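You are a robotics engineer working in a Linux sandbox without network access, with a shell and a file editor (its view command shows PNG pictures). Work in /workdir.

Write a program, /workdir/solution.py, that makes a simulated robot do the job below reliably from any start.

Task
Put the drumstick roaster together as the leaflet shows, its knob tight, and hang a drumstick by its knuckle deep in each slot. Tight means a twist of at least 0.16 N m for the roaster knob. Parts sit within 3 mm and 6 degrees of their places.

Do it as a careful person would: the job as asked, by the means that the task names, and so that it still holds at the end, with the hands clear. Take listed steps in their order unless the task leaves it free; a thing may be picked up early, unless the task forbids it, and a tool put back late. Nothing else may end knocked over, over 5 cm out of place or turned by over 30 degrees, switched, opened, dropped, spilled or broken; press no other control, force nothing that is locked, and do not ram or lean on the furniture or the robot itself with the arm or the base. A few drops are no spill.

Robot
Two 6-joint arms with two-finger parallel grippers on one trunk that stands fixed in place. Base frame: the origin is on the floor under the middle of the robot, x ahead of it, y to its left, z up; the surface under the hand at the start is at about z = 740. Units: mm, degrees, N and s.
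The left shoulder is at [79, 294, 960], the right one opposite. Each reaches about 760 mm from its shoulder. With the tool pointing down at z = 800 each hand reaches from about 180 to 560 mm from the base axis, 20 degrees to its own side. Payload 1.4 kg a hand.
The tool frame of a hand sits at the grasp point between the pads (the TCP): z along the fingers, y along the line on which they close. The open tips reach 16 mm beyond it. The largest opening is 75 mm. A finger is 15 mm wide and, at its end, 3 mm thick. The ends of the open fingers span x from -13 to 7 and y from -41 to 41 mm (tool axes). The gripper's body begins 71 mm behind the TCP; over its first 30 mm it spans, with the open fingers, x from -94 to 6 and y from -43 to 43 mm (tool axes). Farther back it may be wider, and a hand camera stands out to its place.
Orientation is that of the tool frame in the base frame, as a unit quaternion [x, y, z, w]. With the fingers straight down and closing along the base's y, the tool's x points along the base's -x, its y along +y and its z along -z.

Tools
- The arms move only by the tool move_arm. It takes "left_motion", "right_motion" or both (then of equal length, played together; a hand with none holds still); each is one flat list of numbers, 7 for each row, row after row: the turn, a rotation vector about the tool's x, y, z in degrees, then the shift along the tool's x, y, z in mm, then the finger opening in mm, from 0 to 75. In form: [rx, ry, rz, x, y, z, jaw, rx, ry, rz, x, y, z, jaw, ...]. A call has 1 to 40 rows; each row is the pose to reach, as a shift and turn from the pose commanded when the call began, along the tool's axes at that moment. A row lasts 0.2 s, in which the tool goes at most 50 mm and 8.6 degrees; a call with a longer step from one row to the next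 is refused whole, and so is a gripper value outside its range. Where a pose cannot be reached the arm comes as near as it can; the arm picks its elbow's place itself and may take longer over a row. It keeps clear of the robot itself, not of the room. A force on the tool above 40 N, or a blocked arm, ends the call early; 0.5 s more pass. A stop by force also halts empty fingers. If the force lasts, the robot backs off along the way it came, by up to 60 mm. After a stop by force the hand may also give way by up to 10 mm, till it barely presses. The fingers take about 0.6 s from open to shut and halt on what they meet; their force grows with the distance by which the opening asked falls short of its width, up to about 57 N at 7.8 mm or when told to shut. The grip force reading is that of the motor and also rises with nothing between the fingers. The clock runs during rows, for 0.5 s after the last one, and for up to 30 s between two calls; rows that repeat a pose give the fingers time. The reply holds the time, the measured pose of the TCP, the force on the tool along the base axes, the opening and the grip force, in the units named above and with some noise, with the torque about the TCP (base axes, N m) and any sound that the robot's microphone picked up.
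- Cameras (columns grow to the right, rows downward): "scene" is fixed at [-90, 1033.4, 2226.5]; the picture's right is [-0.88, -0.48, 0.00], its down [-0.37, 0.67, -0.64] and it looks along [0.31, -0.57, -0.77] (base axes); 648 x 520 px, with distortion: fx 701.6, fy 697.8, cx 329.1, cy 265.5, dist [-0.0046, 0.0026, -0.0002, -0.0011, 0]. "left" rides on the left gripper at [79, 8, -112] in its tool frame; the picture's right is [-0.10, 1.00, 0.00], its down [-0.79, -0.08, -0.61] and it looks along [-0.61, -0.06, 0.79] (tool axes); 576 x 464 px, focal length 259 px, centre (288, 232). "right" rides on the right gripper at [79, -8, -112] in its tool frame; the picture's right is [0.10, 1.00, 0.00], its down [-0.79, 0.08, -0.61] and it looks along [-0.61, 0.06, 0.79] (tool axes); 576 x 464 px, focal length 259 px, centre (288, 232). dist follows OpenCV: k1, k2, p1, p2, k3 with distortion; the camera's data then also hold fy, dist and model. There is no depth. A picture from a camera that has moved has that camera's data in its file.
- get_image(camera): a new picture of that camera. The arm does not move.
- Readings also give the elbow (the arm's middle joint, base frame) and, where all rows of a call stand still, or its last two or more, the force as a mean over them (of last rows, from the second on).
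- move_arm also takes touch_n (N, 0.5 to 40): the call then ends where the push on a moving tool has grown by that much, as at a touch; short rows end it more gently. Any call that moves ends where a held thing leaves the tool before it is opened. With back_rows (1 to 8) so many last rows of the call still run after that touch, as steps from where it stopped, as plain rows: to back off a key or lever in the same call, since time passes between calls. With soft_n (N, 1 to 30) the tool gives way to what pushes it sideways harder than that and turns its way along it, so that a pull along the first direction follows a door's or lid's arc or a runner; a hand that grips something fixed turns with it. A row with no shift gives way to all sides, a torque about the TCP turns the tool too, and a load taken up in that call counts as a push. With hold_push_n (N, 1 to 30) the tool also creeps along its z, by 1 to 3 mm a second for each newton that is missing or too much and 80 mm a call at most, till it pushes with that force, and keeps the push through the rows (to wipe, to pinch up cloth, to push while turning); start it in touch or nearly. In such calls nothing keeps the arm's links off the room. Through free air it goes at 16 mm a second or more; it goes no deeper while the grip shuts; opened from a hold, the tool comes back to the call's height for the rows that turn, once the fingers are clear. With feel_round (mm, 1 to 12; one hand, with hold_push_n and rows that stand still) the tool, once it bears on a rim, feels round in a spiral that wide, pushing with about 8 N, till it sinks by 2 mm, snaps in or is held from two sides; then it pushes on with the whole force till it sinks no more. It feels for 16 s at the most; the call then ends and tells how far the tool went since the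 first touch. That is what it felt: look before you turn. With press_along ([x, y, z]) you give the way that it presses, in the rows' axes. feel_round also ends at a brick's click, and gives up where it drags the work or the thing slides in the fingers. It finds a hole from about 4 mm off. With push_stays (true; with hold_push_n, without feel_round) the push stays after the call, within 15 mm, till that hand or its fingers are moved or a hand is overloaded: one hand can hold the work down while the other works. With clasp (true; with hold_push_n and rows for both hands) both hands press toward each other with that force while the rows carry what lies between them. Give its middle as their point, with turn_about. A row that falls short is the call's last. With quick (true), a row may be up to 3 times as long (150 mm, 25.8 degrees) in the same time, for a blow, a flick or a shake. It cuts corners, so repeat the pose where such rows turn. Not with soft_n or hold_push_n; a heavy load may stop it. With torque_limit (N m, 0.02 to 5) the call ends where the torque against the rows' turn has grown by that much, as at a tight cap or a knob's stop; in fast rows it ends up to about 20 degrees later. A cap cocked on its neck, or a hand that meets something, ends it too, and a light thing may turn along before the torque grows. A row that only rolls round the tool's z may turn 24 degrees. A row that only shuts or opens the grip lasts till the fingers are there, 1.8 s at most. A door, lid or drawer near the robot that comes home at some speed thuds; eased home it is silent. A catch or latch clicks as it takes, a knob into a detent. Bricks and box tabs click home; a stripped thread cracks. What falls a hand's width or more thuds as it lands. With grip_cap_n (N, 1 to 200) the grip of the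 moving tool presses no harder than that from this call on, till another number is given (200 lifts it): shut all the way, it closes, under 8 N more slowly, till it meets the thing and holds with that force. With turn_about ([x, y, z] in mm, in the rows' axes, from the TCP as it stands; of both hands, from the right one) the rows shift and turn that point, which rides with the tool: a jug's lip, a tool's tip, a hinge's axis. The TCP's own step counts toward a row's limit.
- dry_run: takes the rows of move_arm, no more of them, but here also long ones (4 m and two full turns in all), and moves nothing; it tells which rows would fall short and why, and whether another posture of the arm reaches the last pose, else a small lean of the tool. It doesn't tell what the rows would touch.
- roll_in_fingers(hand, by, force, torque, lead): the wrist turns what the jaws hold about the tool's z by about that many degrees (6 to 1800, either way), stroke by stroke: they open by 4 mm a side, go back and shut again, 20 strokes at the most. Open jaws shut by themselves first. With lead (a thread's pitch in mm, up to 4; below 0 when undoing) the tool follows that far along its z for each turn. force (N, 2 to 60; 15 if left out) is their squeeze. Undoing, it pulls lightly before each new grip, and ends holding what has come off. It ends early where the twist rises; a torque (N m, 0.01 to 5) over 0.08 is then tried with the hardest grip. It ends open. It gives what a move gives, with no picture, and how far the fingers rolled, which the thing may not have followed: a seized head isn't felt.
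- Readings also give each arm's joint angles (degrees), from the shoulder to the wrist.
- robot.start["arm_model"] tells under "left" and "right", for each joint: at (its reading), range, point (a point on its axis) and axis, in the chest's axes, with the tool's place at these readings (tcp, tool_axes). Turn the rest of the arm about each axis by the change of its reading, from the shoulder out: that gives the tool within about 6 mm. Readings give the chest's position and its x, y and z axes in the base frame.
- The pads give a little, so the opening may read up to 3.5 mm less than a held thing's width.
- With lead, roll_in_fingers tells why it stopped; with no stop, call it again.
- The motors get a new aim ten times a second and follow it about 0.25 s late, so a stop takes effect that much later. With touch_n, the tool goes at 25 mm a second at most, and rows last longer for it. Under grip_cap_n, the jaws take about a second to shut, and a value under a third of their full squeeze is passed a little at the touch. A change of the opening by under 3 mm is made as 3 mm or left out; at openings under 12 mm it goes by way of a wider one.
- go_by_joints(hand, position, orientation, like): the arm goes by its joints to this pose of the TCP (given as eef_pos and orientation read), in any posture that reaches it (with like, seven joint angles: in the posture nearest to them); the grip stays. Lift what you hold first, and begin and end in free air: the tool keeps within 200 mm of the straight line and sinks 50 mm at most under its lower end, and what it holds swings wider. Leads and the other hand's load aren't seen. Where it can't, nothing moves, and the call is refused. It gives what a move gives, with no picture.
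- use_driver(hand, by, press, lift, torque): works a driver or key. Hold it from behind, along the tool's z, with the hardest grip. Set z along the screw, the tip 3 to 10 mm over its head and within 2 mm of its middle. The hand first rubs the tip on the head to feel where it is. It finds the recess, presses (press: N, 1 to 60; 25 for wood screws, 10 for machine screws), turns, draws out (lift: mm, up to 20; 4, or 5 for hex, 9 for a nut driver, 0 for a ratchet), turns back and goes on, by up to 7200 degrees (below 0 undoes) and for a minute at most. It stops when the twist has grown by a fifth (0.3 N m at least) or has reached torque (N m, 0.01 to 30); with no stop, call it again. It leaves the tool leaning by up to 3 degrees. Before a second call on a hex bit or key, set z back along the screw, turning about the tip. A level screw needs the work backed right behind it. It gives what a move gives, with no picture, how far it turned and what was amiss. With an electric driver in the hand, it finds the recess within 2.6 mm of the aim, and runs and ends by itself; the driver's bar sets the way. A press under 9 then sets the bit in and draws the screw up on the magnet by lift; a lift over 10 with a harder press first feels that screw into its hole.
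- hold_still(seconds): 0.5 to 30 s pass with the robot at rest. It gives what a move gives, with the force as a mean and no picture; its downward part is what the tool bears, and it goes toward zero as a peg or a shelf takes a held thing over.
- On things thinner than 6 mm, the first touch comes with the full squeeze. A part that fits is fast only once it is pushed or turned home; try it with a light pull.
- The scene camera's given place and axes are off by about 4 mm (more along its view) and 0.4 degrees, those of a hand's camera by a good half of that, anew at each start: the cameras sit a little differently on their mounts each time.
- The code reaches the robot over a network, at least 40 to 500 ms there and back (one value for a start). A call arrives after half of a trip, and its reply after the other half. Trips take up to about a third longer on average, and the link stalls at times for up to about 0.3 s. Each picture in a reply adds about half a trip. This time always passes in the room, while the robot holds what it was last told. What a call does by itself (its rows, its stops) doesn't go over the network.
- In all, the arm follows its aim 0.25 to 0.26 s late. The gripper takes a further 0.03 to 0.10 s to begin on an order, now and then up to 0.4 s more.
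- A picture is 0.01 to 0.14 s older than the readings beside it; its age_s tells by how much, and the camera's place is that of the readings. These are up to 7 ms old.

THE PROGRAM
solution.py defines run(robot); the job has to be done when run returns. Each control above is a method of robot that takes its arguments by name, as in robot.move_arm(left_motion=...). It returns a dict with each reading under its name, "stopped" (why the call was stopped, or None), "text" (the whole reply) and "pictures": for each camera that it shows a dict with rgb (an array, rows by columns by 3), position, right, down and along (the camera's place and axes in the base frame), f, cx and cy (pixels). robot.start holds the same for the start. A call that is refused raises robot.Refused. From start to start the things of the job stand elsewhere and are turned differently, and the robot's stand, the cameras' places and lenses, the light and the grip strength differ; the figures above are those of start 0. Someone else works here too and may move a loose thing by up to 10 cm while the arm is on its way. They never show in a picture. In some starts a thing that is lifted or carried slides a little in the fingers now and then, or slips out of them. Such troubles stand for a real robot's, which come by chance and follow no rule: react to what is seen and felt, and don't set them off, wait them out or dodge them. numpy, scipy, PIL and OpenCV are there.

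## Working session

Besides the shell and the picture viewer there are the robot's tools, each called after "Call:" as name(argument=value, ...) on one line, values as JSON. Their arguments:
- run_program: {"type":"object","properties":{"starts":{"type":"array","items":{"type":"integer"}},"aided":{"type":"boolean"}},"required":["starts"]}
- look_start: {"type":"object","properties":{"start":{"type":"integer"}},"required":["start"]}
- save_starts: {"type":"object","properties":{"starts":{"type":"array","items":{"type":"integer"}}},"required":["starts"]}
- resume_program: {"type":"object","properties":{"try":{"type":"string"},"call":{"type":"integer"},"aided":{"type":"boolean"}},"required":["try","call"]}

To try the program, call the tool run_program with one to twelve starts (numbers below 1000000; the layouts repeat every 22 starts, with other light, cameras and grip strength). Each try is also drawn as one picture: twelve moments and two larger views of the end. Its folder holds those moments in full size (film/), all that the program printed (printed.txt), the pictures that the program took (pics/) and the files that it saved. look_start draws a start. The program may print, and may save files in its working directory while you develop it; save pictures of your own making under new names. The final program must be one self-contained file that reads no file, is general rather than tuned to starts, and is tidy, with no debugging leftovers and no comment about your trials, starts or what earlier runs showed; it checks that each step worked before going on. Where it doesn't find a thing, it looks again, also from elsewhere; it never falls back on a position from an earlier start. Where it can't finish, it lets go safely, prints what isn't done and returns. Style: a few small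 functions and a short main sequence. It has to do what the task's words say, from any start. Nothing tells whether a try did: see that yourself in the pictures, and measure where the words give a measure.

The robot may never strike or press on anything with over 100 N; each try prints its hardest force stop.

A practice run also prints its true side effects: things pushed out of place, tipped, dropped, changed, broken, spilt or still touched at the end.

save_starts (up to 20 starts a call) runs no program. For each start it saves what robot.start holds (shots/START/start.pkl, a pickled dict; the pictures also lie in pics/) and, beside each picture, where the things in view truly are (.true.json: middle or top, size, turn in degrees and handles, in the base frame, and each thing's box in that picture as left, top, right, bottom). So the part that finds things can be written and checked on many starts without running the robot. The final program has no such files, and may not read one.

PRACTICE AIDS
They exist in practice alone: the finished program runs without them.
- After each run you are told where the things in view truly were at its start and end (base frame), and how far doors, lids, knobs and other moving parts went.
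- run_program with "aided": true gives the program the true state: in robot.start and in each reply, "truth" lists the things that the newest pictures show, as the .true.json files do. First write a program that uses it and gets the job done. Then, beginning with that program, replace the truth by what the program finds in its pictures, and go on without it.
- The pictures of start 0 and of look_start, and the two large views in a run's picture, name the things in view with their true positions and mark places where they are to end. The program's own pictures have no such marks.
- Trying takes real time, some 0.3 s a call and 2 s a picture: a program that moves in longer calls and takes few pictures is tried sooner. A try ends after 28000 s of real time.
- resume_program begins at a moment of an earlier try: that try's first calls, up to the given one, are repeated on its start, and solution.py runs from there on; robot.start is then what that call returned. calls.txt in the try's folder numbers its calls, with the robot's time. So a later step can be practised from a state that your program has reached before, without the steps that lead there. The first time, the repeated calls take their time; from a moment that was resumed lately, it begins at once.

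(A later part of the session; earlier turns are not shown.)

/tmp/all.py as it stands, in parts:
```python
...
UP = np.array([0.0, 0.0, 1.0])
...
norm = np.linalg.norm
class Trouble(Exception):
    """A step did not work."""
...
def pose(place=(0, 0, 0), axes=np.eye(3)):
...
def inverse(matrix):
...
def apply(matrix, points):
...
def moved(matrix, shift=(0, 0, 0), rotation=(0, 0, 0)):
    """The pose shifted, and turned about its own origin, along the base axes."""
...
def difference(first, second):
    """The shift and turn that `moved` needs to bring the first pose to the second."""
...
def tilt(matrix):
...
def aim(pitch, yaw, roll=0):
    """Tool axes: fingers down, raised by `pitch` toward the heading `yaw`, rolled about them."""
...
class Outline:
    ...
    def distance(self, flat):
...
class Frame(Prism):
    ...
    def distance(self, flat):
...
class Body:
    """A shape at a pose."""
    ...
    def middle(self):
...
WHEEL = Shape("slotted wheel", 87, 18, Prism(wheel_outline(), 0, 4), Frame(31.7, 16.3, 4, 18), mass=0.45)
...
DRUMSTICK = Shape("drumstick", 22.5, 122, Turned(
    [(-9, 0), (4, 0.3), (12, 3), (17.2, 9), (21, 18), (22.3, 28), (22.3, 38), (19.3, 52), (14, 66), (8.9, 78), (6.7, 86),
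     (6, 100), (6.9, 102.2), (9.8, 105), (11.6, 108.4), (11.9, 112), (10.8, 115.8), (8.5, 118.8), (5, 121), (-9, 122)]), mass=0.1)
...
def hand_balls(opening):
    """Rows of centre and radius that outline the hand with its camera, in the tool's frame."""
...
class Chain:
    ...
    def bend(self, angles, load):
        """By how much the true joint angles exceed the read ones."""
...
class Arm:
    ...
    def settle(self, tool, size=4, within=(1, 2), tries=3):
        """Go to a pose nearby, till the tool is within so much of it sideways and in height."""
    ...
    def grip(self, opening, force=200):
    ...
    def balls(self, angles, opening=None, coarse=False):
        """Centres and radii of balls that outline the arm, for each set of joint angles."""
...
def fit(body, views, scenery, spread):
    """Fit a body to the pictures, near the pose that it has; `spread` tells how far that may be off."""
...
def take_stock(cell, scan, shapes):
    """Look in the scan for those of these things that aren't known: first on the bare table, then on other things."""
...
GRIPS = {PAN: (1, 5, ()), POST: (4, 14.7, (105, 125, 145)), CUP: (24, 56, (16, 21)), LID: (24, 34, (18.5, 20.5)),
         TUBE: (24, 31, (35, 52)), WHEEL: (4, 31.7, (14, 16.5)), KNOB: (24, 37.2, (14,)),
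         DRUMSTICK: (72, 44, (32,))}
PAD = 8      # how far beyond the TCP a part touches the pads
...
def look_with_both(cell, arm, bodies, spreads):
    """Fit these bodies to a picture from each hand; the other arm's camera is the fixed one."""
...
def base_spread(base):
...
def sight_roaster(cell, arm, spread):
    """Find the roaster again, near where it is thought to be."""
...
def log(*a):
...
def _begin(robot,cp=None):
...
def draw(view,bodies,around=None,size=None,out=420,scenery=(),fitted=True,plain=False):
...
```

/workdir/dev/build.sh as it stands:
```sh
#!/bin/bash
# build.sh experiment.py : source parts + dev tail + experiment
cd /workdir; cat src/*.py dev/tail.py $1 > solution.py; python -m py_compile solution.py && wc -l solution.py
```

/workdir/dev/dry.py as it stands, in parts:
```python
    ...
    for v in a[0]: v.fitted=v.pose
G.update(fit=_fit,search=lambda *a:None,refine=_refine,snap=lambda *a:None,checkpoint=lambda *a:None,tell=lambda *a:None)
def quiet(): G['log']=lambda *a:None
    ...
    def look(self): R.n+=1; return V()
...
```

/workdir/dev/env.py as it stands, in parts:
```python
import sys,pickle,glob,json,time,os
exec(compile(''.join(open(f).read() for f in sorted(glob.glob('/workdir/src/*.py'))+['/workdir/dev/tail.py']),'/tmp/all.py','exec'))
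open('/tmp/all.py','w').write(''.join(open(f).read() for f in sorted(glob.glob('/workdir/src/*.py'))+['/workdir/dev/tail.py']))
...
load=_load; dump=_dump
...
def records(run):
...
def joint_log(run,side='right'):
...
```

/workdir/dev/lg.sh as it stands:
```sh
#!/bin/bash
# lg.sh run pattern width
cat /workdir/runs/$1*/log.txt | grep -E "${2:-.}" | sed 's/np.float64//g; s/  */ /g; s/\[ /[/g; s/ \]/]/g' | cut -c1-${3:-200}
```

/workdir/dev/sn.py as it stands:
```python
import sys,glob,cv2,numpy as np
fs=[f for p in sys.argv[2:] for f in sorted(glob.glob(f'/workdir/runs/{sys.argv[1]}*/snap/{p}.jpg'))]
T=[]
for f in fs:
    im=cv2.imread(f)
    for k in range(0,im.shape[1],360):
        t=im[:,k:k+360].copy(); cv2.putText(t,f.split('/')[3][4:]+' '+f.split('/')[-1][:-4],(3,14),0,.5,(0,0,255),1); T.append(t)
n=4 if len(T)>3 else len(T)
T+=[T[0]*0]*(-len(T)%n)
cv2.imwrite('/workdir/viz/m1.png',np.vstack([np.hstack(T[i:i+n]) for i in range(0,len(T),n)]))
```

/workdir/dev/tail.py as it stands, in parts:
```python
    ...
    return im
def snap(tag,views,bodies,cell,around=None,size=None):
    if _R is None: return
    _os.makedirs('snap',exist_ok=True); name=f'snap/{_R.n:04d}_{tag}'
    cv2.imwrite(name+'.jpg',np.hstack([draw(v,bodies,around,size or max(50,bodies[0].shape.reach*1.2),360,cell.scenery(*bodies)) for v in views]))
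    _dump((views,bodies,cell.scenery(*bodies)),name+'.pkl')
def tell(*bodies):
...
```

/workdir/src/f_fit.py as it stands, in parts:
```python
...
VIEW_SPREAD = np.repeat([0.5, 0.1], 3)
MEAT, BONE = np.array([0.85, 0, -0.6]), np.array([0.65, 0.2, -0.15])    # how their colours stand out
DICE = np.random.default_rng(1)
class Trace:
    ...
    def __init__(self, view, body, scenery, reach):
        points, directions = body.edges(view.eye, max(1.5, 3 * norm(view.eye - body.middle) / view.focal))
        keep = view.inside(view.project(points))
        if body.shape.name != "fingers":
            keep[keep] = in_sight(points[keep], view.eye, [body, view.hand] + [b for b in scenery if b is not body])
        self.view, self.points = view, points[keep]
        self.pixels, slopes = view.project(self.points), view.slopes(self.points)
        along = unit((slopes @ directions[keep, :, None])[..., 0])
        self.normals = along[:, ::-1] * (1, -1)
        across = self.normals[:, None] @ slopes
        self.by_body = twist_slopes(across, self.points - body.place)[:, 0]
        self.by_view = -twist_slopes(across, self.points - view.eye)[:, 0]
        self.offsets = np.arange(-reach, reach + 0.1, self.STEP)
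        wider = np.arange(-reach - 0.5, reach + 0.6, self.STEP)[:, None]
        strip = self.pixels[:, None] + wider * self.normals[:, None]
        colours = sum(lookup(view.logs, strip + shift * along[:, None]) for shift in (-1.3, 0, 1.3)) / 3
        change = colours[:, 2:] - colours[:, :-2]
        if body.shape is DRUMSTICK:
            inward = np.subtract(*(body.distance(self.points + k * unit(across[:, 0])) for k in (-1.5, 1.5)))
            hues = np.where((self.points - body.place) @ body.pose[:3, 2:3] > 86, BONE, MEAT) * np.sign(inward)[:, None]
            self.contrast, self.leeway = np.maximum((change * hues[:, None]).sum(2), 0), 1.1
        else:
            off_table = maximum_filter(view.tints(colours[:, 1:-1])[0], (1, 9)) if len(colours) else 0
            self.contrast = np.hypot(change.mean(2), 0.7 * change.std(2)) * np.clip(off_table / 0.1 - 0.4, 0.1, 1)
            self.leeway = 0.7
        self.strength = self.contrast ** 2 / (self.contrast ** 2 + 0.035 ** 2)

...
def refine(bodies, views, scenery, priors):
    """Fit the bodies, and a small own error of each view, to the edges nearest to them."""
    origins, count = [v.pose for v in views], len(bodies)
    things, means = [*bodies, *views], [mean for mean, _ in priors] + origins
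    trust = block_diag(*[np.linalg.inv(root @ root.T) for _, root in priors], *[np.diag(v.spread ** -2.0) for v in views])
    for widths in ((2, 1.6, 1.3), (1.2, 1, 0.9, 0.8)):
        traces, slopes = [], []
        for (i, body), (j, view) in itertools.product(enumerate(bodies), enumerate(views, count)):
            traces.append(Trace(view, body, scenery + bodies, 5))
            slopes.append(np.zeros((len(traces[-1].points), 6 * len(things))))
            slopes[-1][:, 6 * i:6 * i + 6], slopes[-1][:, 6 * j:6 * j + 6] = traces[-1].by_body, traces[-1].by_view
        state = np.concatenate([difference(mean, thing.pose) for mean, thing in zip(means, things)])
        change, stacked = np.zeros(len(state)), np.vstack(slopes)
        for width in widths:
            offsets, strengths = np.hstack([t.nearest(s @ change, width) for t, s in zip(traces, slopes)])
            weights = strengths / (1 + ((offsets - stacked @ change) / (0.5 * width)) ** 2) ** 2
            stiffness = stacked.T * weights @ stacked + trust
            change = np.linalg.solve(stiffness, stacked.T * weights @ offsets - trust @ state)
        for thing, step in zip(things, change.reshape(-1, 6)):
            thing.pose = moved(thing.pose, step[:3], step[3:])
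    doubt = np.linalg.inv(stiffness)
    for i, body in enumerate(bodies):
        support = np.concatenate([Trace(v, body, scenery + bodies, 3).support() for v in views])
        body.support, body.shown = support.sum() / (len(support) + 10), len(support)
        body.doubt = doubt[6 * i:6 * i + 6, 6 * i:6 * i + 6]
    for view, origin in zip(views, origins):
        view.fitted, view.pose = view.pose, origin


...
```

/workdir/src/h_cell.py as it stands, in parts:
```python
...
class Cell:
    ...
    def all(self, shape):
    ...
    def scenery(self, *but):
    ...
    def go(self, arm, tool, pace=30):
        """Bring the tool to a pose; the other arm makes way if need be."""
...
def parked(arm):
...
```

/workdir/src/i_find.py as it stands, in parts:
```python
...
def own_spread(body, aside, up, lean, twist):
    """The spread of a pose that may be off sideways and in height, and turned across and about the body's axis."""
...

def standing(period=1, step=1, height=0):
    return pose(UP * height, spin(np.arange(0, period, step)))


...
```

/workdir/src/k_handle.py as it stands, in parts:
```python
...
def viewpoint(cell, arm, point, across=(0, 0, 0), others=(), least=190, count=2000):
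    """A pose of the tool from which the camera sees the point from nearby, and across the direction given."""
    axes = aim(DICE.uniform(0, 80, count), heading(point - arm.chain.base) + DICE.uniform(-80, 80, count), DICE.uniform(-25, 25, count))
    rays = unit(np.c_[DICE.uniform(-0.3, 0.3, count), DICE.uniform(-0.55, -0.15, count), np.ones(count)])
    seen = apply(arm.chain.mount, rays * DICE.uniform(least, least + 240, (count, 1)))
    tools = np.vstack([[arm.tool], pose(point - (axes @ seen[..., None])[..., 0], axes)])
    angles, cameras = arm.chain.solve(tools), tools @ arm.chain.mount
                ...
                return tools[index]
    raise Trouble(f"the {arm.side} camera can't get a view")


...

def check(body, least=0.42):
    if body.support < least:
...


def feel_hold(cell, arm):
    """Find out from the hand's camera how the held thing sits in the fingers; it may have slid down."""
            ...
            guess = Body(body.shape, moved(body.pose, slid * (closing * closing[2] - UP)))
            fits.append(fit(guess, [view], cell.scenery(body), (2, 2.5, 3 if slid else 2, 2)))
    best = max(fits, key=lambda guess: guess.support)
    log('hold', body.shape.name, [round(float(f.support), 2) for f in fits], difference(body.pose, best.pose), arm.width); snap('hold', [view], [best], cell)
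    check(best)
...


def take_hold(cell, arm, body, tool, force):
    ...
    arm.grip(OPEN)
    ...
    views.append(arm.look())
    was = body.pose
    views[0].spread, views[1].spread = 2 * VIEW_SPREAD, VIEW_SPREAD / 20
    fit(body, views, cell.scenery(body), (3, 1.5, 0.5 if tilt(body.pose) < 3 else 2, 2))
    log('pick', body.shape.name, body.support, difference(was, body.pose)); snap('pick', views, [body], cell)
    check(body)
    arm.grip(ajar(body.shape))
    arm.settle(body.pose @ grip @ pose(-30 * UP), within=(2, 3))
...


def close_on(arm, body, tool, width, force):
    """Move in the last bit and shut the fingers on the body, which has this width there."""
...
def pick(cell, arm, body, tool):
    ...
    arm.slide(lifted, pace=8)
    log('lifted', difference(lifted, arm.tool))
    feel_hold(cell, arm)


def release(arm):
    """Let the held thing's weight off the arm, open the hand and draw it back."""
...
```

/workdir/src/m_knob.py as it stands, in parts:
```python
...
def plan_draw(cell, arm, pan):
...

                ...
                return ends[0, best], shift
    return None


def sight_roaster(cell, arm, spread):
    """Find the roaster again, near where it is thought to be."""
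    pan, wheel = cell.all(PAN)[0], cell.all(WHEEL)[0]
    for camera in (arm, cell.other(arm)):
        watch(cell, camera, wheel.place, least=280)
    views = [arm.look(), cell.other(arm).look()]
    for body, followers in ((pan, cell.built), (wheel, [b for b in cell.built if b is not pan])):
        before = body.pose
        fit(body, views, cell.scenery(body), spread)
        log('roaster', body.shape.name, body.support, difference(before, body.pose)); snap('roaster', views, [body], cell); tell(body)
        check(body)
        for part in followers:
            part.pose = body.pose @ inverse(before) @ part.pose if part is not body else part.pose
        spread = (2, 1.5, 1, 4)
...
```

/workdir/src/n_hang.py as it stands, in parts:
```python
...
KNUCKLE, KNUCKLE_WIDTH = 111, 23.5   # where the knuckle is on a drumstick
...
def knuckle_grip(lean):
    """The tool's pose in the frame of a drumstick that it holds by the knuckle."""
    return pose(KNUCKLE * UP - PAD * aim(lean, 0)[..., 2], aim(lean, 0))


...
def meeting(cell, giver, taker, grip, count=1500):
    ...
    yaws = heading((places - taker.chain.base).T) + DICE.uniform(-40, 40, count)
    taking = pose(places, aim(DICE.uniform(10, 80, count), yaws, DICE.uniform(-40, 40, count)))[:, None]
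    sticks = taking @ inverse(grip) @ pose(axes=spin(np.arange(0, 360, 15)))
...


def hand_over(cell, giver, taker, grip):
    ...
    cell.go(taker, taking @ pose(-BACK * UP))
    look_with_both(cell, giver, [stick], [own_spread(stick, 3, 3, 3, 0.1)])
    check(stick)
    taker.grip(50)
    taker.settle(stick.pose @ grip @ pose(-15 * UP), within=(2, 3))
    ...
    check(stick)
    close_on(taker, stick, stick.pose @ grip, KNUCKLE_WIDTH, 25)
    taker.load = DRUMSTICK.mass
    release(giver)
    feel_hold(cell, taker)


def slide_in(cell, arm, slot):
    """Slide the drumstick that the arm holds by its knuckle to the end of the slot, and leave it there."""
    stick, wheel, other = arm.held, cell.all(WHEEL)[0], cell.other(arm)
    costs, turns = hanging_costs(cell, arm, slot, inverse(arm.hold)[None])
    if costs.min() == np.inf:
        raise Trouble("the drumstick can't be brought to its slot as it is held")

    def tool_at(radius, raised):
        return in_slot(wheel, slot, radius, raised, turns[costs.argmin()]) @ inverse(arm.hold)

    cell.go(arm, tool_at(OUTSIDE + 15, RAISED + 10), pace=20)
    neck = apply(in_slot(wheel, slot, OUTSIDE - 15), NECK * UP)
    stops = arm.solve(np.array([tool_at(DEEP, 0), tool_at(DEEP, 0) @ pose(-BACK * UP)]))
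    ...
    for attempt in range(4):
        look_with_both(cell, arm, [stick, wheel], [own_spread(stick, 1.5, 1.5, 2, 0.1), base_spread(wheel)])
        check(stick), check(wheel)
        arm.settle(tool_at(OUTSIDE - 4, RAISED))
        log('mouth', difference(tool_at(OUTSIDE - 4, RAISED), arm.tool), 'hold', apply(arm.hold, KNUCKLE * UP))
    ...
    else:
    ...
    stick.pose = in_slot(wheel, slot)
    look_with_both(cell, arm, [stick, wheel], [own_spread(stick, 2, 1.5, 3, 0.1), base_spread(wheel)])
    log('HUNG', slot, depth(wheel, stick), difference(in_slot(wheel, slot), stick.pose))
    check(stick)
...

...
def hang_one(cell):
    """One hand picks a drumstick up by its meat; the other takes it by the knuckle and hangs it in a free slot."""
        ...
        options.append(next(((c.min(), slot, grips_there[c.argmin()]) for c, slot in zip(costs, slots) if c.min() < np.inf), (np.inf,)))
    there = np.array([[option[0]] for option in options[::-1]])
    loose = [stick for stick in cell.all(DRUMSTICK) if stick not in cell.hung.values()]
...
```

```bash
cd /workdir; python - <<'E'
p='/workdir/src/k_handle.py'; s=open(p).read()
old=s[s.index("    raise Trouble(f\"the {arm.side} camera"):s.index("def check(")]
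new='''    return None


def watch(cell, arm, point, *args, **options):
    """Bring the arm's camera to where it sees the point; the other arm makes way if it is free to."""
    tool, other = viewpoint(cell, arm, point, *args, **options), cell.other(arm)
    if tool is None and not other.held:
        cell.go(other, parked(other))
        tool = viewpoint(cell, arm, point, *args, **options)
    if tool is None:
        raise Trouble(f"the {arm.side} camera can't get a view")
    if norm(difference(arm.tool, tool)) > 1:
        cell.go(arm, tool)


'''
s=s.replace(old,new)
open(p,'w').write(s)
p='/workdir/src/n_hang.py'; s=open(p).read()
s=s.replace("there = np.array([[option[0]] for option in options[::-1]])","there = np.array([[2 * option[0]] for option in options[::-1]])")
open(p,'w').write(s)
E
cat > dev/x2.py <<'E'
def run(robot):
    cell=_begin(robot,'/workdir/runs/027_start4/cp_336.pkl'); cell.hung={}
    cell.things=[b for b in cell.things if b.shape is not DRUMSTICK]; take_stock(cell,cell.scan,[DRUMSTICK])
    try:
        sight_roaster(cell,cell.right,(2,1.5,0.3,2))
        for k in range(2): hang_one(cell)
    except Trouble as e: log('TROUBLE',e)
E
dev/build.sh dev/x2.py
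```

```text
1877 solution.py
```

Call:
resume_program(try="027_start4", call=336, aided=true)

```text
start 4: the program ran to its end; ended at 836 s after 21 calls; force stops 0; side effects: dr leg2 is still touched; picture: runs/028_start4/film.png
truly, at the start (base frame, mm): roaster pan middle [499.0, -90.0, 758.0], turned -94.0 degrees; roaster post middle [524.0, -552.0, 830.0], turned 103.0 degrees; smoke cup middle [441.0, -575.0, 756.0], turned -67.0 degrees; smoke cup lid middle [333.0, -214.0, 750.0], turned 98.0 degrees; spacer tube middle [427.0, -297.0, 775.0], turned -76.0 degrees; slotted wheel middle [550.0, -330.0, 761.0], turned -90.0 degrees; chicken drumstick middle [445.0, 319.0, 762.0], turned 168.0 degrees; chicken drumstick middle [511.0, 330.0, 762.0], turned -9.0 degrees; chicken drumstick middle [577.0, 341.0, 762.0], turned 164.0 degrees; chicken drumstick middle [643.0, 352.0, 762.0], turned -10.0 degrees; chicken drumstick middle [468.0, 179.0, 762.0], turned 169.0 degrees; chicken drumstick middle [534.0, 190.0, 762.0], turned -16.0 degrees; chicken drumstick middle [600.0, 201.0, 762.0], turned 171.0 degrees; chicken drumstick middle [667.0, 212.0, 762.0], turned -14.0 degrees; roaster knob middle [424.0, -479.0, 753.0], turned 179.0 degrees; post holder middle [570.0, -470.0, 759.0], turned -90.0 degrees
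truly, at the end (base frame, mm): roaster pan middle [423.0, -137.0, 758.0], turned -95.0 degrees; smoke cup middle [422.0, -137.0, 796.0], turned -26.0 degrees; smoke cup lid middle [423.0, -137.0, 816.0], turned 85.0 degrees; spacer tube middle [423.0, -138.0, 862.0], turned -31.0 degrees; slotted wheel middle [423.0, -137.0, 906.0], turned -97.0 degrees; chicken drumstick middle [445.0, 319.0, 762.0], turned 168.0 degrees; chicken drumstick middle [427.0, 250.0, 868.0], turned -60.0 degrees; chicken drumstick middle [577.0, 341.0, 762.0], turned 164.0 degrees; chicken drumstick middle [643.0, 352.0, 762.0], turned -10.0 degrees; chicken drumstick middle [468.0, 179.0, 762.0], turned 169.0 degrees; chicken drumstick middle [534.0, 190.0, 762.0], turned -16.0 degrees; chicken drumstick middle [600.0, 201.0, 762.0], turned 171.0 degrees; chicken drumstick middle [667.0, 212.0, 762.0], turned -14.0 degrees; roaster knob middle [423.0, -137.0, 929.0], turned -160.0 degrees; sheet pan middle [556.0, 266.0, 746.0], turned -81.0 degrees
```

```bash
cd /workdir; dev/lg.sh 028 . 200; cat runs/028*/printed.txt | tail -5
```

```text
[339 796s 6c] roaster roaster pan 0.64 [0.32 -2.1 -0.62 -0.07 0.08 -0.34]
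[339 796s 6c] true: r pan [423.0, -137.0, 758.0] err [-4.42 -11.28 3.53] tilt 0/0.3 yaw -95/82
[339 796s 6c] roaster slotted wheel 0.56 [0.22 -0.5 -1.13 0.68 -0.08 -10.44]
[339 796s 6c] true: wheel [423.0, -137.0, 906.0] err [-4.36 -11.63 1.86] tilt 0/0.7 yaw -97/-8
[339 796s 7c] HANG left 2.77 [518.49 321.57 765.23] slot 1 lean 22.5 tilt 8.33 None
[344 807s 7c] pick drumstick 0.65 [-3.8 1.72 2.82 -1.8 -0.72 -2.3]
[349 816s 7c] at grip [1.6 0.86 1.54 0.28 -0.15 0.28]
[350 818s 7c] gripped 42.6 7.4 [1.8 0.75 1.44 0.28 -0.15 0.28]
[351 820s 7c] lifted [-0.17 0.08 -1.18 0.05 -0.19 0.06]
[352 820s 7c] hold drumstick [0.48, 0.58] [4.46 -3.46 -11.44 -1.43 0.01 3.3] 42.4
[352 820s 8c] meeting 2.07 34.71 [437.23 198.28 906.99] [22. 31. 31. 21. -53. -79.] [43. 51. -16. -7. 42. -6.] tilt 47.71
[357 836s 9c] both [('stick', 0.4, 295)] [-7.52 4.57 6.81 5.76 3.23 3.06] view [-0.61 -0.08 -0.22]
[357 836s 9c] true: stick [427.0, 250.0, 868.0] err [5.74 -5.86 2.3] tilt 58/54.7 yaw -60/139
[357 836s 9c] TROUBLE the drumstick isn't where it should be
```

```bash
cd /workdir; python dev/sn.py 028 '*pick*' '*hold*' '*both*'
```

```text
(no output)
```

View /workdir/viz/m1.png

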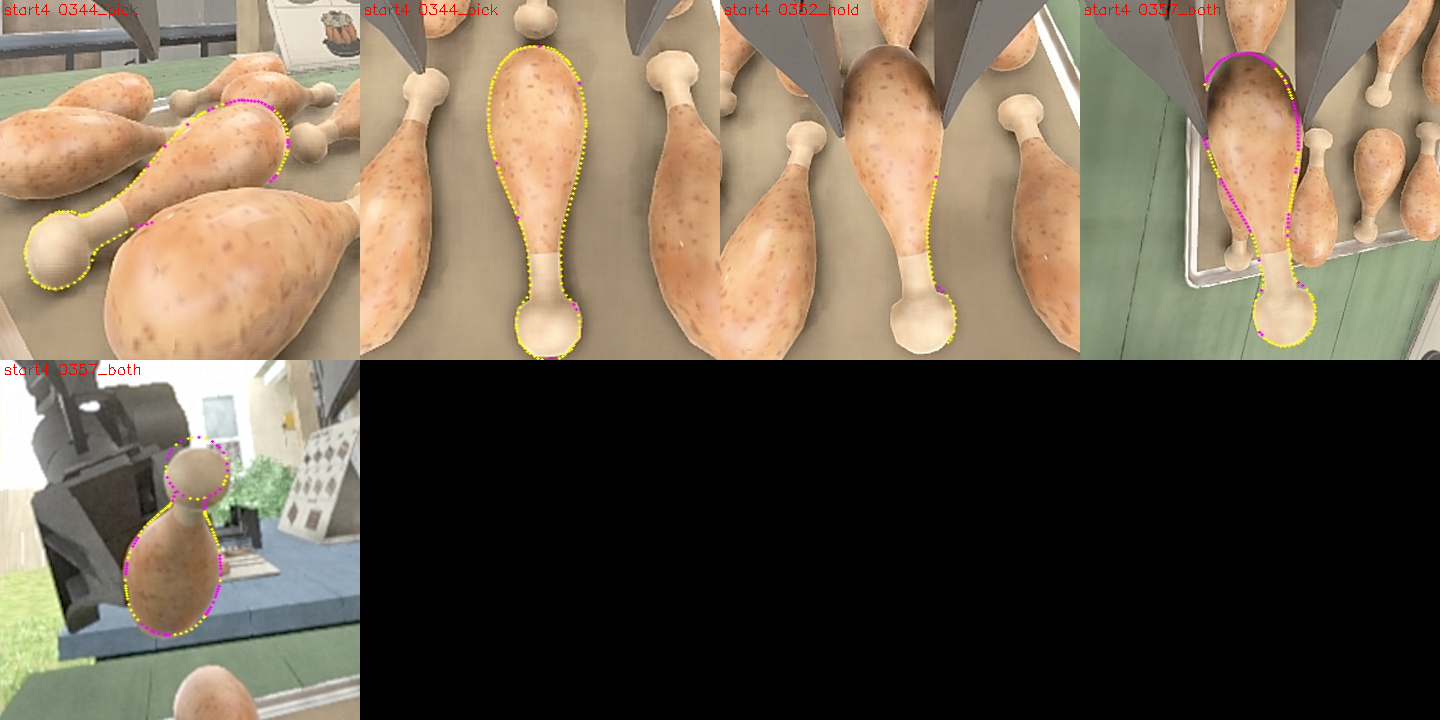

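```bash
cd /workdir; python - <<'E'
p='/workdir/src/f_fit.py'; s=open(p).read()
s=s.replace("MEAT, BONE = np.array([0.85, 0, -0.6]), np.array([0.65, 0.2, -0.15])    # how their colours stand out",
"HUES = np.array([(0.75, 0, -0.75), (0.85, 0, -0.6), (0.9, -0.9, 0), (0.65, 0.2, -0.15)])   # how meat, and last bone, stand out")
old=s[s.index("            hues = np.where("):s.index("        else:\n            off_table")]
new='''            rises = change @ HUES.T * np.sign(inward)[:, None, None]
            rises[(self.points - body.place) @ body.pose[:3, 2] < 86, :, -1] = 0
            self.contrast, self.leeway = rises.max(2, initial=0), 1.1
'''
s=s.replace(old,new)
open(p,'w').write(s)
E
cd dev; cat > t35.py <<'E'
from env import *
views,bodies,sc=load(glob.glob('/workdir/runs/028*/snap/0357_both.pkl')[0]); b=bodies[0]
p0=b.pose; T=[]
sc=sc+[v.hand for v in views]
for k in range(4):
    b.pose=moved(p0,DICE.normal(size=3)*3,DICE.normal(size=3)*2)
    fit(b,views,sc,(4,4,4,0.1)); print(round(b.support,2),apply(b.pose,111*UP),b.middle,tilt(b.pose))
T=[draw(v,[b],None,75,420,sc) for v in views]
views,bodies,sc=load(glob.glob('/workdir/runs/028*/snap/0352_hold.pkl')[0]); b=bodies[0]; sc=[x for x in sc if norm(x.middle-b.middle)>30]
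p0=moved(b.pose,(-4.46,3.46,11.44),(1.43,0,-3.3))
for sl in (0,0,6,12):
    b.pose=moved(p0,-sl*UP); fit(b,views,sc,(2,2.5,2,0.1)); print(sl,round(b.support,2),difference(p0,b.pose))
    if sl==0: im=draw(views[0],[b],None,75,420,sc)
cv2.imwrite('/workdir/viz/m1.png',np.hstack(T+[im]))
E
python t35.py; python t31.py 021_start1 021_start7
```

```text
0.48 [440.62 204.31 899.28] [434.7  245.26 871.21] 55.84998757717225
0.44 [436.22 208.78 903.57] [431.36 247.77 872.65] 51.805412128082025
0.45 [441.79 203.01 897.88] [432.72 243.61 870.13] 56.29788584649057
0.49 [441.72 201.64 897.98] [435.28 243.47 871.36] 57.8318412774997
0 0.51 [ 2.4  -1.17 -3.6   0.65  0.55  3.03]
0 0.52 [ 2.95 -3.15 -4.76 -1.74  0.04  2.89]
6 0.61 [ 2.97 -3.5  -4.76 -3.04 -0.19  2.62]
12 0.61 [  4.48  -3.7  -11.82  -1.45   0.21   3.24]
021_start1 5
  0.72 [-4. -9. -0.] 98;  0.71 [-2. -4.  1.] 98;  0.71 [-5. -5.  0.] 95;  0.69 [-4. -7. -2.] 98;  0.68 [-5. -3. -0.] 98;  0.67 [-6. -8. -1.] 97;  0.65 [-3. -7. -2.] 97;  0.62 [-3. -5. -0.] 96;  0.39 [  2. -61.   0.] 100;
021_start7 4
  0.71 [  3. -20.  -2.] 98;  0.71 [  5. -17.  -5.] 94;  0.69 [  8. -11.  -1.] 97;  0.69 [  6. -18.   1.] 97;  0.68 [  2. -12.  -1.] 97;  0.67 [  8. -17.  -1.] 99;  0.66 [  2. -11.  -1.] 95;  0.62 [  8. -12.  -1.] 95;  0.42 [ 21. -65.  -1.] 100;
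```

View /workdir/viz/m1.png

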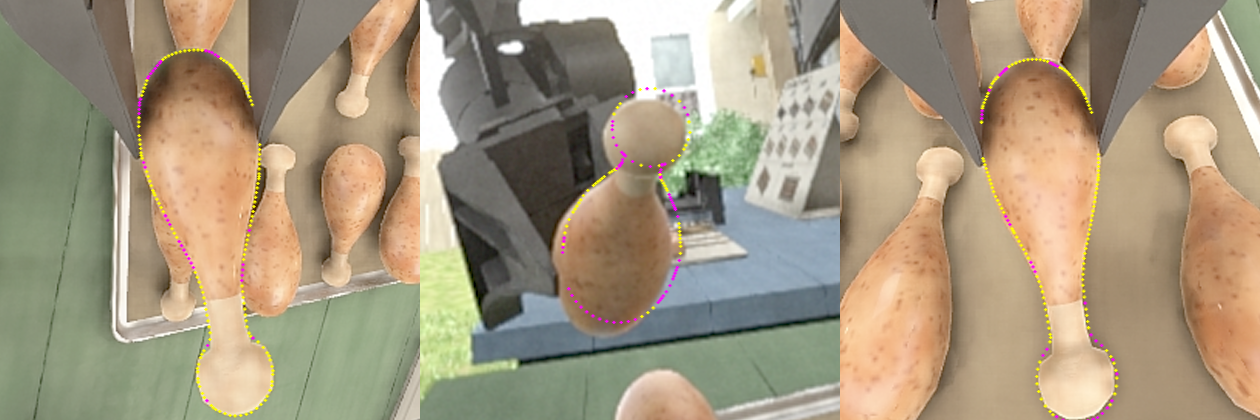

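```bash
cd /workdir; python - <<'E'
p='/workdir/src/f_fit.py'; s=open(p).read()
s=s.replace("self.contrast, self.leeway = rises.max(2, initial=0), 1.1","self.contrast, self.leeway, self.weight = rises.max(2, initial=0), max(1.1, 0.8 * view.focal / norm(view.eye - body.middle)), 0.05")
s=s.replace("            self.leeway = 0.7\n","            self.leeway, self.weight = 0.7, 1\n")
s=s.replace("""            weights = strengths / (1 +""","""            weights = worth * strengths / (1 +""")
s=s.replace("""        change, stacked = np.zeros(len(state)), np.vstack(slopes)
""","""        change, stacked = np.zeros(len(state)), np.vstack(slopes)
        worth = np.concatenate([np.full(len(t.points), t.weight) for t in traces])
""")
open(p,'w').write(s)
p='/workdir/src/i_find.py'; s=open(p).read()
s=s.replace('''def standing(''','''def locate(cell, body, views, spread, beside=()):
    """Fit a body near the pose that it has, or else farther off, and check that it is there."""
    start, fits = body.pose, []
    for scale in (1, 2.5, 5):
        if max([guess.support for guess in fits], default=0) < 0.55:
            fits.append(fit(Body(body.shape, start), views, cell.scenery(body) + list(beside), scale * own_spread(body, *spread)))
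            fits[-1].support -= 0.015 * (scale - 1)
    best = max(fits, key=lambda guess: guess.support)
    log('locate', body.shape.name, [round(float(f.support), 2) for f in fits], best.shown, difference(start, best.pose)); snap('locate', views, [best], cell, but=[body])
    check(best)
    body.pose, body.support = best.pose, best.support
    tell(body)


def standing(''')
open(p,'w').write(s)
p='/workdir/src/k_handle.py'; s=open(p).read()
s=s.replace("""    was = body.pose
""","").replace("""    fit(body, views, cell.scenery(body), (3, 1.5, 0.5 if tilt(body.pose) < 3 else 2, 2))
    log('pick', body.shape.name, body.support, difference(was, body.pose)); snap('pick', views, [body], cell)
    check(body)
""","""    locate(cell, body, views, (3, 1.5, 0.5 if tilt(body.pose) < 3 else 2, 2 if GRIPS[body.shape][0] < 24 else 0.1))
""")
s=s.replace("""    log('lifted', difference(lifted, arm.tool))
    feel_hold(cell, arm)
""","""    log('lifted', difference(lifted, arm.tool))
    if body.shape is not DRUMSTICK:
        feel_hold(cell, arm)
""")
s=s.replace("""(2, 2.5, 3 if slid else 2, 2)))
""","""(2, 2.5, 3 if slid else 2, 2)))
            guess.support -= 0.04 * (slid > 0)
""").replace("snap('hold', [view], [best], cell)","snap('hold', [view], [best], cell, but=[body])")
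open(p,'w').write(s)
p='/workdir/dev/tail.py'; s=open(p).read()
s=s.replace("around=None,size=None):\n    if _R is None: return","around=None,size=None,but=()):\n    if _R is None: return").replace("cell.scenery(*bodies)","cell.scenery(*bodies,*but)")
open(p,'w').write(s)
p='/workdir/dev/dry.py'; s=open(p).read()
s=s.replace("snap=lambda *a:None","snap=lambda *a,**k:None")
open(p,'w').write(s)

p='/workdir/src/n_hang.py'; s=open(p).read()
old=s[s.index("    look_with_both(cell, giver, [stick], [own_spread(stick, 3"):s.index("    close_on(taker")]
new='''    views = [taker.look()]
    locate(cell, stick, views, (3, 3, 2.5, 0.1), [giver.hand])
    giver.hold = inverse(giver.tool) @ stick.pose
    taker.grip(55)
    taker.settle(stick.pose @ grip @ pose(-12 * UP), within=(2, 3))
    views.append(taker.look())
    views[1].spread = VIEW_SPREAD / 20
    locate(cell, stick, views, (2.5, 2.5, 2.5, 0.1), [giver.hand])
    giver.hold = inverse(giver.tool) @ stick.pose
'''
s=s.replace(old,new).replace("""    release(giver)
    feel_hold(cell, taker)
""","""    release(giver)


def sight_slot(cell, arm, stick):
    \"\"\"Find the wheel, as this arm sees it, and with both cameras a drumstick at it.\"\"\"
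    wheel, other = cell.all(WHEEL)[0], cell.other(arm)
    own, beside, hands = arm.look(), other.look(), [arm.hand, other.hand]
    own.spread = beside.spread = VIEW_SPREAD / 5
    locate(cell, wheel, [own], (2, 1.5, 0.5, 3), hands)
    twin = fit(Body(WHEEL, wheel.pose), [beside], cell.scenery(wheel) + hands, (3, 3, 0.5, 0.5))
    log('twin', twin.support, twin.shown, difference(wheel.pose, twin.pose))
    beside.pose = wheel.pose @ inverse(twin.pose) @ beside.pose
    locate(cell, stick, [own, beside] if twin.support > 0.4 else [own], (2, 2, 2, 0.1), hands)
    if arm.held:
        arm.hold = inverse(arm.tool) @ stick.pose
""")
s=s.replace("""        look_with_both(cell, arm, [stick, wheel], [own_spread(stick, 1.5, 1.5, 2, 0.1), base_spread(wheel)])
        check(stick), check(wheel)
""","""        sight_slot(cell, arm, stick)
""").replace("""        look_with_both(cell, arm, [stick, wheel], [own_spread(stick, 1.5, 1.5, 2, 0.1), base_spread(wheel)])
""","""        sight_slot(cell, arm, stick)
""").replace("""    look_with_both(cell, arm, [stick, wheel], [own_spread(stick, 2, 1.5, 3, 0.1), base_spread(wheel)])
""","""    sight_slot(cell, arm, stick)
""").replace("""    check(stick)
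    cell.hung""","""    cell.hung""")
s=s.replace("aim(DICE.uniform(10, 80, count), yaws","aim(DICE.uniform(10, 60, count), yaws")
s=s.replace("pose(KNUCKLE * UP - PAD * aim(lean, 0)[..., 2], aim(lean, 0))","pose(KNUCKLE * UP, aim(lean, 0)) @ pose((2, 0, -PAD))")
open(p,'w').write(s)
E
dev/build.sh dev/x2.py
```

```text
1906 solution.py
```

Call:
resume_program(try="027_start4", call=336, aided=true)

```text
start 4: the program ran to its end; ended at 985 s after 90 calls; force stops 0; side effects: none; picture: runs/029_start4/film.png
truly, at the start (base frame, mm): roaster pan middle [499.0, -90.0, 758.0], turned -94.0 degrees; roaster post middle [524.0, -552.0, 830.0], turned 103.0 degrees; smoke cup middle [441.0, -575.0, 756.0], turned -67.0 degrees; smoke cup lid middle [333.0, -214.0, 750.0], turned 98.0 degrees; spacer tube middle [427.0, -297.0, 775.0], turned -76.0 degrees; slotted wheel middle [550.0, -330.0, 761.0], turned -90.0 degrees; chicken drumstick middle [445.0, 319.0, 762.0], turned 168.0 degrees; chicken drumstick middle [511.0, 330.0, 762.0], turned -9.0 degrees; chicken drumstick middle [577.0, 341.0, 762.0], turned 164.0 degrees; chicken drumstick middle [643.0, 352.0, 762.0], turned -10.0 degrees; chicken drumstick middle [468.0, 179.0, 762.0], turned 169.0 degrees; chicken drumstick middle [534.0, 190.0, 762.0], turned -16.0 degrees; chicken drumstick middle [600.0, 201.0, 762.0], turned 171.0 degrees; chicken drumstick middle [667.0, 212.0, 762.0], turned -14.0 degrees; roaster knob middle [424.0, -479.0, 753.0], turned 179.0 degrees; post holder middle [570.0, -470.0, 759.0], turned -90.0 degrees
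truly, at the end (base frame, mm): roaster pan middle [423.0, -137.0, 758.0], turned -95.0 degrees; smoke cup middle [422.0, -137.0, 796.0], turned -26.0 degrees; smoke cup lid middle [423.0, -137.0, 816.0], turned 85.0 degrees; spacer tube middle [423.0, -138.0, 862.0], turned -31.0 degrees; slotted wheel middle [423.0, -137.0, 906.0], turned -96.0 degrees; chicken drumstick middle [434.0, 317.0, 762.0], turned 36.0 degrees; chicken drumstick middle [474.0, -96.0, 854.0], turned -118.0 degrees; chicken drumstick middle [577.0, 341.0, 762.0], turned 164.0 degrees; chicken drumstick middle [643.0, 352.0, 762.0], turned -10.0 degrees; chicken drumstick middle [463.0, 170.0, 765.0], turned 74.0 degrees; chicken drumstick middle [488.0, -143.0, 855.0], turned -103.0 degrees; chicken drumstick middle [600.0, 201.0, 762.0], turned 171.0 degrees; chicken drumstick middle [667.0, 212.0, 762.0], turned -14.0 degrees; roaster knob middle [423.0, -137.0, 929.0], turned -160.0 degrees; wheel rest middle [550.0, -330.0, 746.0], turned -90.0 degrees; sheet pan middle [556.0, 266.0, 746.0], turned -81.0 degrees
```

```bash
cd /workdir; dev/lg.sh 029 . 170; cat runs/029*/printed.txt | tail -5
```

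```text
[339 799s 9c] roaster roaster pan 0.73 [0.38 -0.36 0.56 -0.05 -0.01 0.08]
[339 799s 9c] true: r pan [423.0, -137.0, 758.0] err [-4.39 -9.55 4.71] tilt 0/0.2 yaw -95/83
[339 799s 10c] roaster slotted wheel 0.55 [1.56 3.67 -2.15 -0.13 -0.11 -10.73]
[339 799s 10c] true: wheel [423.0, -137.0, 906.0] err [-3.2 -5.66 2.02] tilt 0/0.3 yaw -97/-8
[339 799s 11c] HANG left 2.88 [519.71 321.52 762.53] slot 1 lean 22.5 tilt 4.81 None
[344 811s 11c] locate drumstick [0.61] 302 [-1.07 1.52 0.42 0.19 0.06 0.23]
[344 811s 11c] true: stick [511.0, 330.0, 762.0] err [7.39 -6.98 1.16] tilt 97/97.0 yaw -9/99
[350 823s 11c] at grip [1.05 0.02 0.08 0.12 -0.13 0.23]
[351 825s 11c] gripped 42.4 9.5 [0.94 -0.08 0.18 0.12 -0.13 0.23]
[352 827s 11c] lifted [-1.89 -0.07 -3.37 0.01 0.45 -0.21]
[352 827s 11c] meeting 2.34 19.86 [445.96 139.05 933.21] [10. 40. 29. 13. -66. -98.] [40. 48. -29. 29. 33. -7.] tilt 31.85
[356 841s 12c] locate drumstick [0.55, 0.61] 124 [-2.06 0.33 -0.84 0.96 0.71 0.33]
[356 841s 12c] true: stick [437.0, 180.0, 883.0] err [3.9 -8.98 1.16] tilt 32/33.4 yaw -88/111
[361 850s 12c] locate drumstick [0.64] 284 [-0.2 -0.36 -0.21 -0.23 -0.09 -0.03]
[361 850s 12c] true: stick [437.0, 180.0, 882.0] err [3.6 -9.14 2.09] tilt 32/33.1 yaw -88/111
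[363 853s 12c] at grip [1.19 0.67 0.38 -0.12 -0.01 -0.11]
[364 855s 13c] gripped 21.6 21.5 [1.8 0.86 0.85 -0.11 -0.24 -0.22]
[371 872s 13c] locate slotted wheel [0.71] 250 [-1.87 -4.69 -1.03 0.14 0.33 -0.55]
[371 872s 13c] true: wheel [423.0, -137.0, 906.0] err [-5.01 -10.38 0.98] tilt 0/0.6 yaw -97/-8
[371 872s 13c] twin 0.81 399 [0.24 4.57 2.61 -0.05 -0.37 0.18]
[371 872s 13c] locate drumstick [0.51, 0.63] 217 [-2.94 0.19 0.76 0.63 0.94 0.]
[371 872s 13c] true: stick [516.0, -58.0, 878.0] err [-2.79 -12.5 0.63] tilt 0/1.3 yaw -123/72
[373 878s 14c] mouth [-0.38 0.25 -0.27 0.1 -0.07 -0.1] hold [0.98 -0.37 6.44]
[374 884s 14c] slid [-0.8 0.49 7.05]
[376 884s 14c] locate slotted wheel [0.66] 462 [-0.97 -0.09 0.62 0.17 -0.16 0.65]
[376 884s 14c] true: wheel [423.0, -137.0, 906.0] err [-6. -10.49 1.6] tilt 0/0.4 yaw -96/-8
[376 884s 14c] twin 0.77 360 [1.34 4.17 1.91 -0.16 -0.22 -0.07]
[376 884s 14c] locate drumstick [0.61] 92 [-0.47 -0.29 -0.06 -0.02 0.1 0.]
[376 884s 14c] true: stick [475.0, -95.0, 864.0] err [-5.4 -11.94 1.92] tilt 1/0.4 yaw -118/72
[376 884s 14c] depth 66.32
[382 892s 14c] locate slotted wheel [0.72] 452 [0.81 0.16 1.14 -0.07 -0. 0.35]
[382 892s 14c] true: wheel [423.0, -137.0, 906.0] err [-5.19 -10.32 2.74] tilt 0/0.4 yaw -96/-7
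[382 892s 15c] twin 0.76 360 [0.63 4.26 0.79 -0.22 -0.11 0.]
[382 892s 15c] locate drumstick [0.58] 111 [-0.1 -0.03 -0.22 0.12 0.04 -0.]
[382 892s 15c] true: stick [474.0, -95.0, 855.0] err [-4.56 -12.2 5.27] tilt 0/0.5 yaw -118/-8
[382 892s 15c] HUNG 1 65.59 [-0.67 -0.38 -1.31 0.19 0.04 -0.35]
[382 892s 15c] CHECKPOINT hung call 382
[382 892s 16c] HANG left 3.05 [537.55 181.61 762.55] slot 0 lean 22.5 tilt 9.79 None
[387 902s 16c] locate drumstick [0.58] 298 [1.55 -0.04 0.52 -0.2 0.13 0.9]
[387 902s 16c] true: stick [534.0, 190.0, 762.0] err [4.14 -8.48 0.87] tilt 97/98.3 yaw -16/90
[392 912s 16c] at grip [-0.38 0.81 -1.25 0.15 0.19 0.14]
[393 913s 16c] gripped 42.4 6.8 [-0.19 0.7 -1.16 0.15 0.19 0.14]
[394 916s 16c] lifted [0.93 0.57 -1.8 0.19 -0.02 0.24]
[394 916s 16c] meeting 2.38 20.82 [495.88 142.52 939.96] [8. 53. -1. 32. -67. -82.] [41. 48. -30. 23. 7. 32.] tilt 33.42
[398 928s 17c] locate drumstick [0.23, 0.47, 0.55] 124 [0. -5.11 -2.9 -6.92 -1.82 -2.48]
[398 928s 17c] true: stick [503.0, 186.0, 893.0] err [3.42 -11.08 1.45] tilt 29/28.6 yaw -83/111
[403 937s 17c] locate drumstick [0.59] 279 [0.65 -0.5 -0.05 -0. -0.2 -0.1]
[403 937s 17c] true: stick [503.0, 186.0, 893.0] err [3.83 -11.56 1.35] tilt 29/28.7 yaw -83/111
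[405 941s 17c] at grip [-0.29 -0.4 0.18 0.12 0.18 -0.]
[406 943s 17c] gripped 21.4 24.5 [-0.32 -0.83 -0.59 -0.23 0.18 -0.12]
[413 960s 18c] locate slotted wheel [0.67] 212 [-0.01 -0.09 -0.97 -0.28 0.11 0.03]
[413 960s 18c] true: wheel [423.0, -137.0, 906.0] err [-5.19 -10.37 1.78] tilt 0/0.6 yaw -96/-7
[413 960s 18c] twin 0.68 348 [0.35 3.64 0.42 0.09 -0.21 -0.08]
[413 960s 18c] locate drumstick [0.62] 203 [-0.43 -0.56 -0.24 -0.36 -0.1 0.]
[413 960s 18c] true: stick [536.0, -148.0, 873.0] err [-5.41 -13.65 0.75] tilt 0/0.6 yaw -102/92
[417 970s 18c] mouth [-0.05 -0.43 -1.34 -0.19 0.19 -0.03] hold [-2.03 0.21 8.16]
[418 977s 18c] slid [-0.83 0.46 5.04]
[420 977s 18c] locate slotted wheel [0.63] 432 [-0.78 1.04 -0.12 0.32 -0.02 -0.22]
[420 977s 18c] true: wheel [423.0, -137.0, 906.0] err [-5.97 -9.38 1.66] tilt 0/0.5 yaw -96/-7
[420 977s 19c] twin 0.65 358 [1.57 3.23 0.47 -0.17 -0.2 0.12]
[420 977s 19c] locate drumstick [0.46, 0.48, 0.42] 64 [-0.69 0. -0.75 0.37 -0.18 0.]
[420 977s 19c] true: stick [489.0, -144.0, 863.0] err [-6.96 -11.66 1.11] tilt 1/0.2 yaw -102/93
[420 977s 19c] depth 65.59
[426 985s 19c] locate slotted wheel [0.61] 420 [0.79 -0.21 1.16 -0.25 0.75 -0.04]
[426 985s 19c] true: wheel [423.0, -137.0, 906.0] err [-5.05 -9.55 2.81] tilt 1/1.3 yaw -96/-8
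[426 985s 20c] twin 0.71 358 [1.1 3.39 -0.2 -0.27 0.11 0.16]
[426 985s 20c] locate drumstick [0.48, 0.52, 0.51] 68 [-0.25 0. -0.93 -0.3 -0.15 0.]
[426 985s 20c] true: stick [488.0, -143.0, 855.0] err [-5.87 -11.64 4.32] tilt 1/0.4 yaw -103/-7
[426 985s 20c] HUNG 0 65.08 [0.26 0.69 -1.28 -0.05 -0.9 0.04]
[426 985s 20c] CHECKPOINT hung call 426
```

```bash
cd /workdir/dev; python - <<'E'
from env import *
last={}
for n,(name,k,r) in enumerate(records('029')):
    if name=='get_image':
        P=[t['centre'] for t in r.get('truth',[]) if 'drumstick' in t['name'] and t['centre'][0]<475 and t['centre'][2]<770]
        if P and P!=last: print(336+n,k,P); last=P
E
cd ..; python dev/sn.py 029 '0344*' '0361*' '0376*' '0420*' '0398*'; ls runs/029*/snap/*.jpg | wc -l
```

```text
338 {'camera': 'right'} [[445.0, 319.0, 762.0], [468.0, 179.0, 762.0]]
356 {'camera': 'right'} [[434.0, 317.0, 762.0], [468.0, 179.0, 762.0]]
398 {'camera': 'right'} [[434.0, 317.0, 762.0], [463.0, 170.0, 765.0]]
13
```

View /workdir/viz/m1.png

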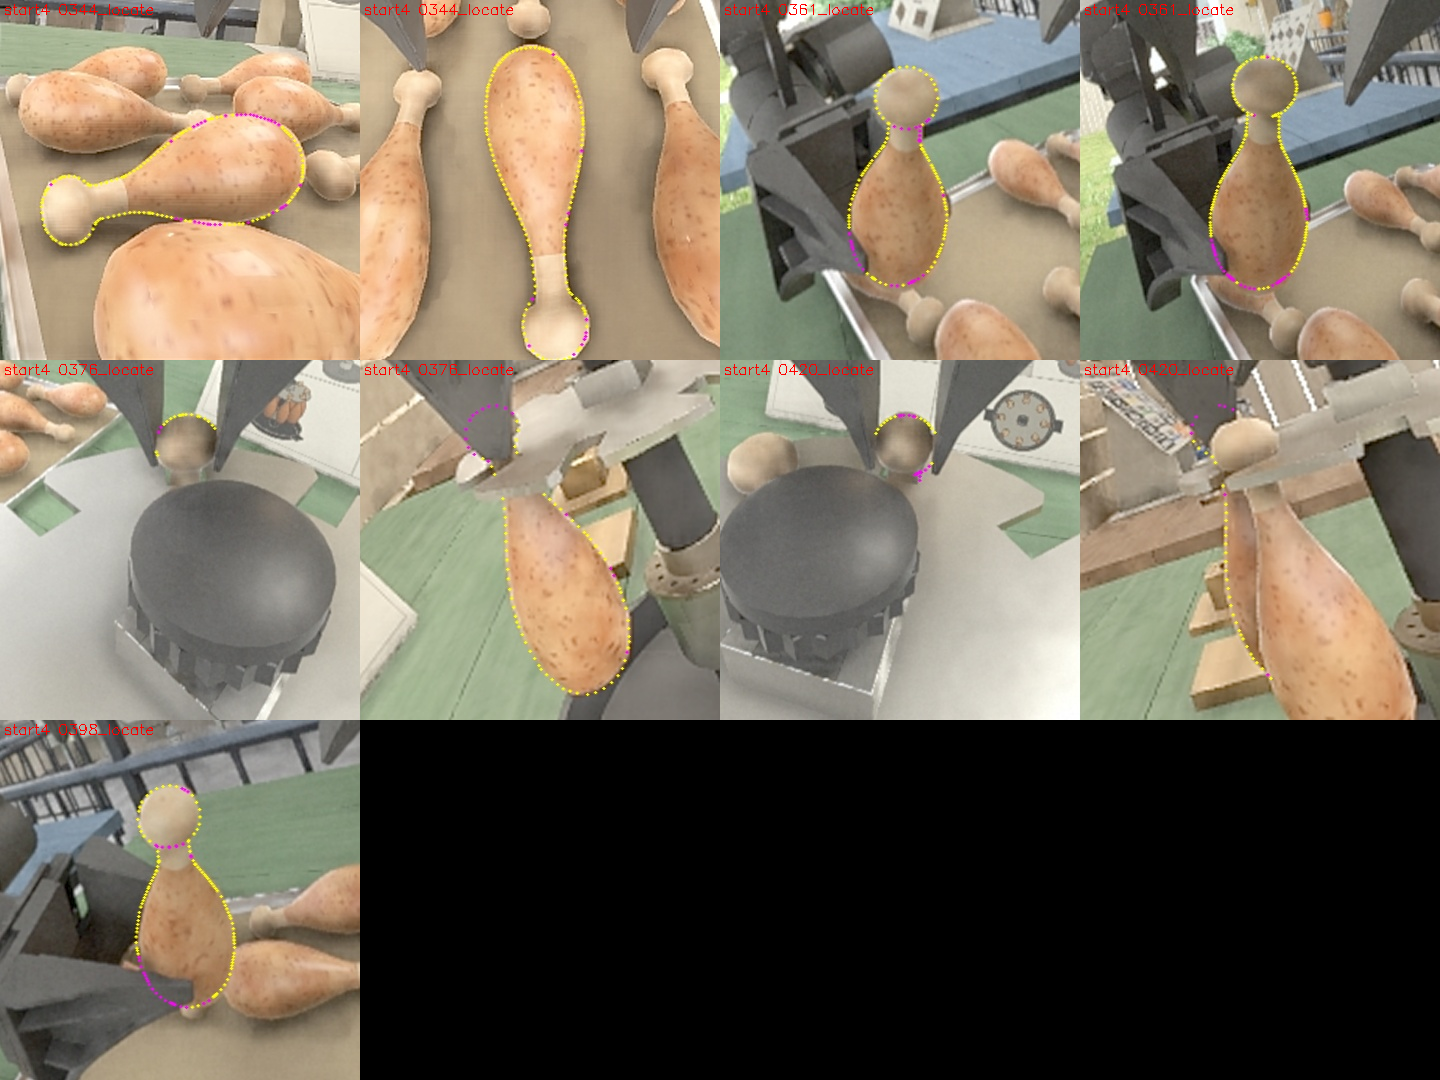

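```bash
cd /workdir; ls runs/029*/film; cd dev; python - <<'E'
from env import *
R=records('029'); cell=load('/workdir/runs/029_start4/cp_382.pkl')[0]; L=cell.left
c0=load('/workdir/runs/027_start4/cp_336.pkl')[0]
N=[b for b in cell.all(DRUMSTICK) if b.middle[0]<480 and b.middle[2]<800]; print([b.middle for b in N])
for side,lo,hi in (('left',341,357),('left',384,399)):
  for n,Q,q0,q,r in joint_log('029',side):
    if lo<=336+n<=hi:
        A=np.vstack([Q,q]); A=np.array([a+L.chain.bend(a,0) for a in A]); c,rad=L.balls(A,r['left_grip_width'])
        g=np.min([b.distance(c.reshape(-1,3)).reshape(c.shape[:2])-rad for b in N],0); k=np.unravel_index(g.argmin(),g.shape)
        print(336+n,len(Q),round(g.min(),1),'row',k[0],'ball',hand_balls(60)[k[1]] if k[1]<len(hand_balls(60)) else k[1],r['left_wrist_force'],round(r['time']))
E
```

```text
00_783s.png
01_783s.png
02_827s.png
03_827s.png
04_872s.png
05_872s.png
06_924s.png
07_924s.png
08_977s.png
09_977s.png
10_985s.png
11_985s.png
[]Traceback (most recent call last):
  File "<stdin>", line 6, in <module>
  File "/workdir/dev/env.py", line 50, in joint_log
    R=records(run); st=R[0][2]; ch=Chain(st,side); cmd=read_pose(st,side); q0=ch.solve(cmd); out=[]
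                                   ~~~~~^^^^^^^^^
  File "/tmp/all.py", line 387, in __init__
    self.mount = inverse(read_pose(start, side)) @ picture_pose(start["pictures"][side])
                                                                ~~~~~~~~~~~~~~~~~^^^^^^
KeyError: 'left'
```

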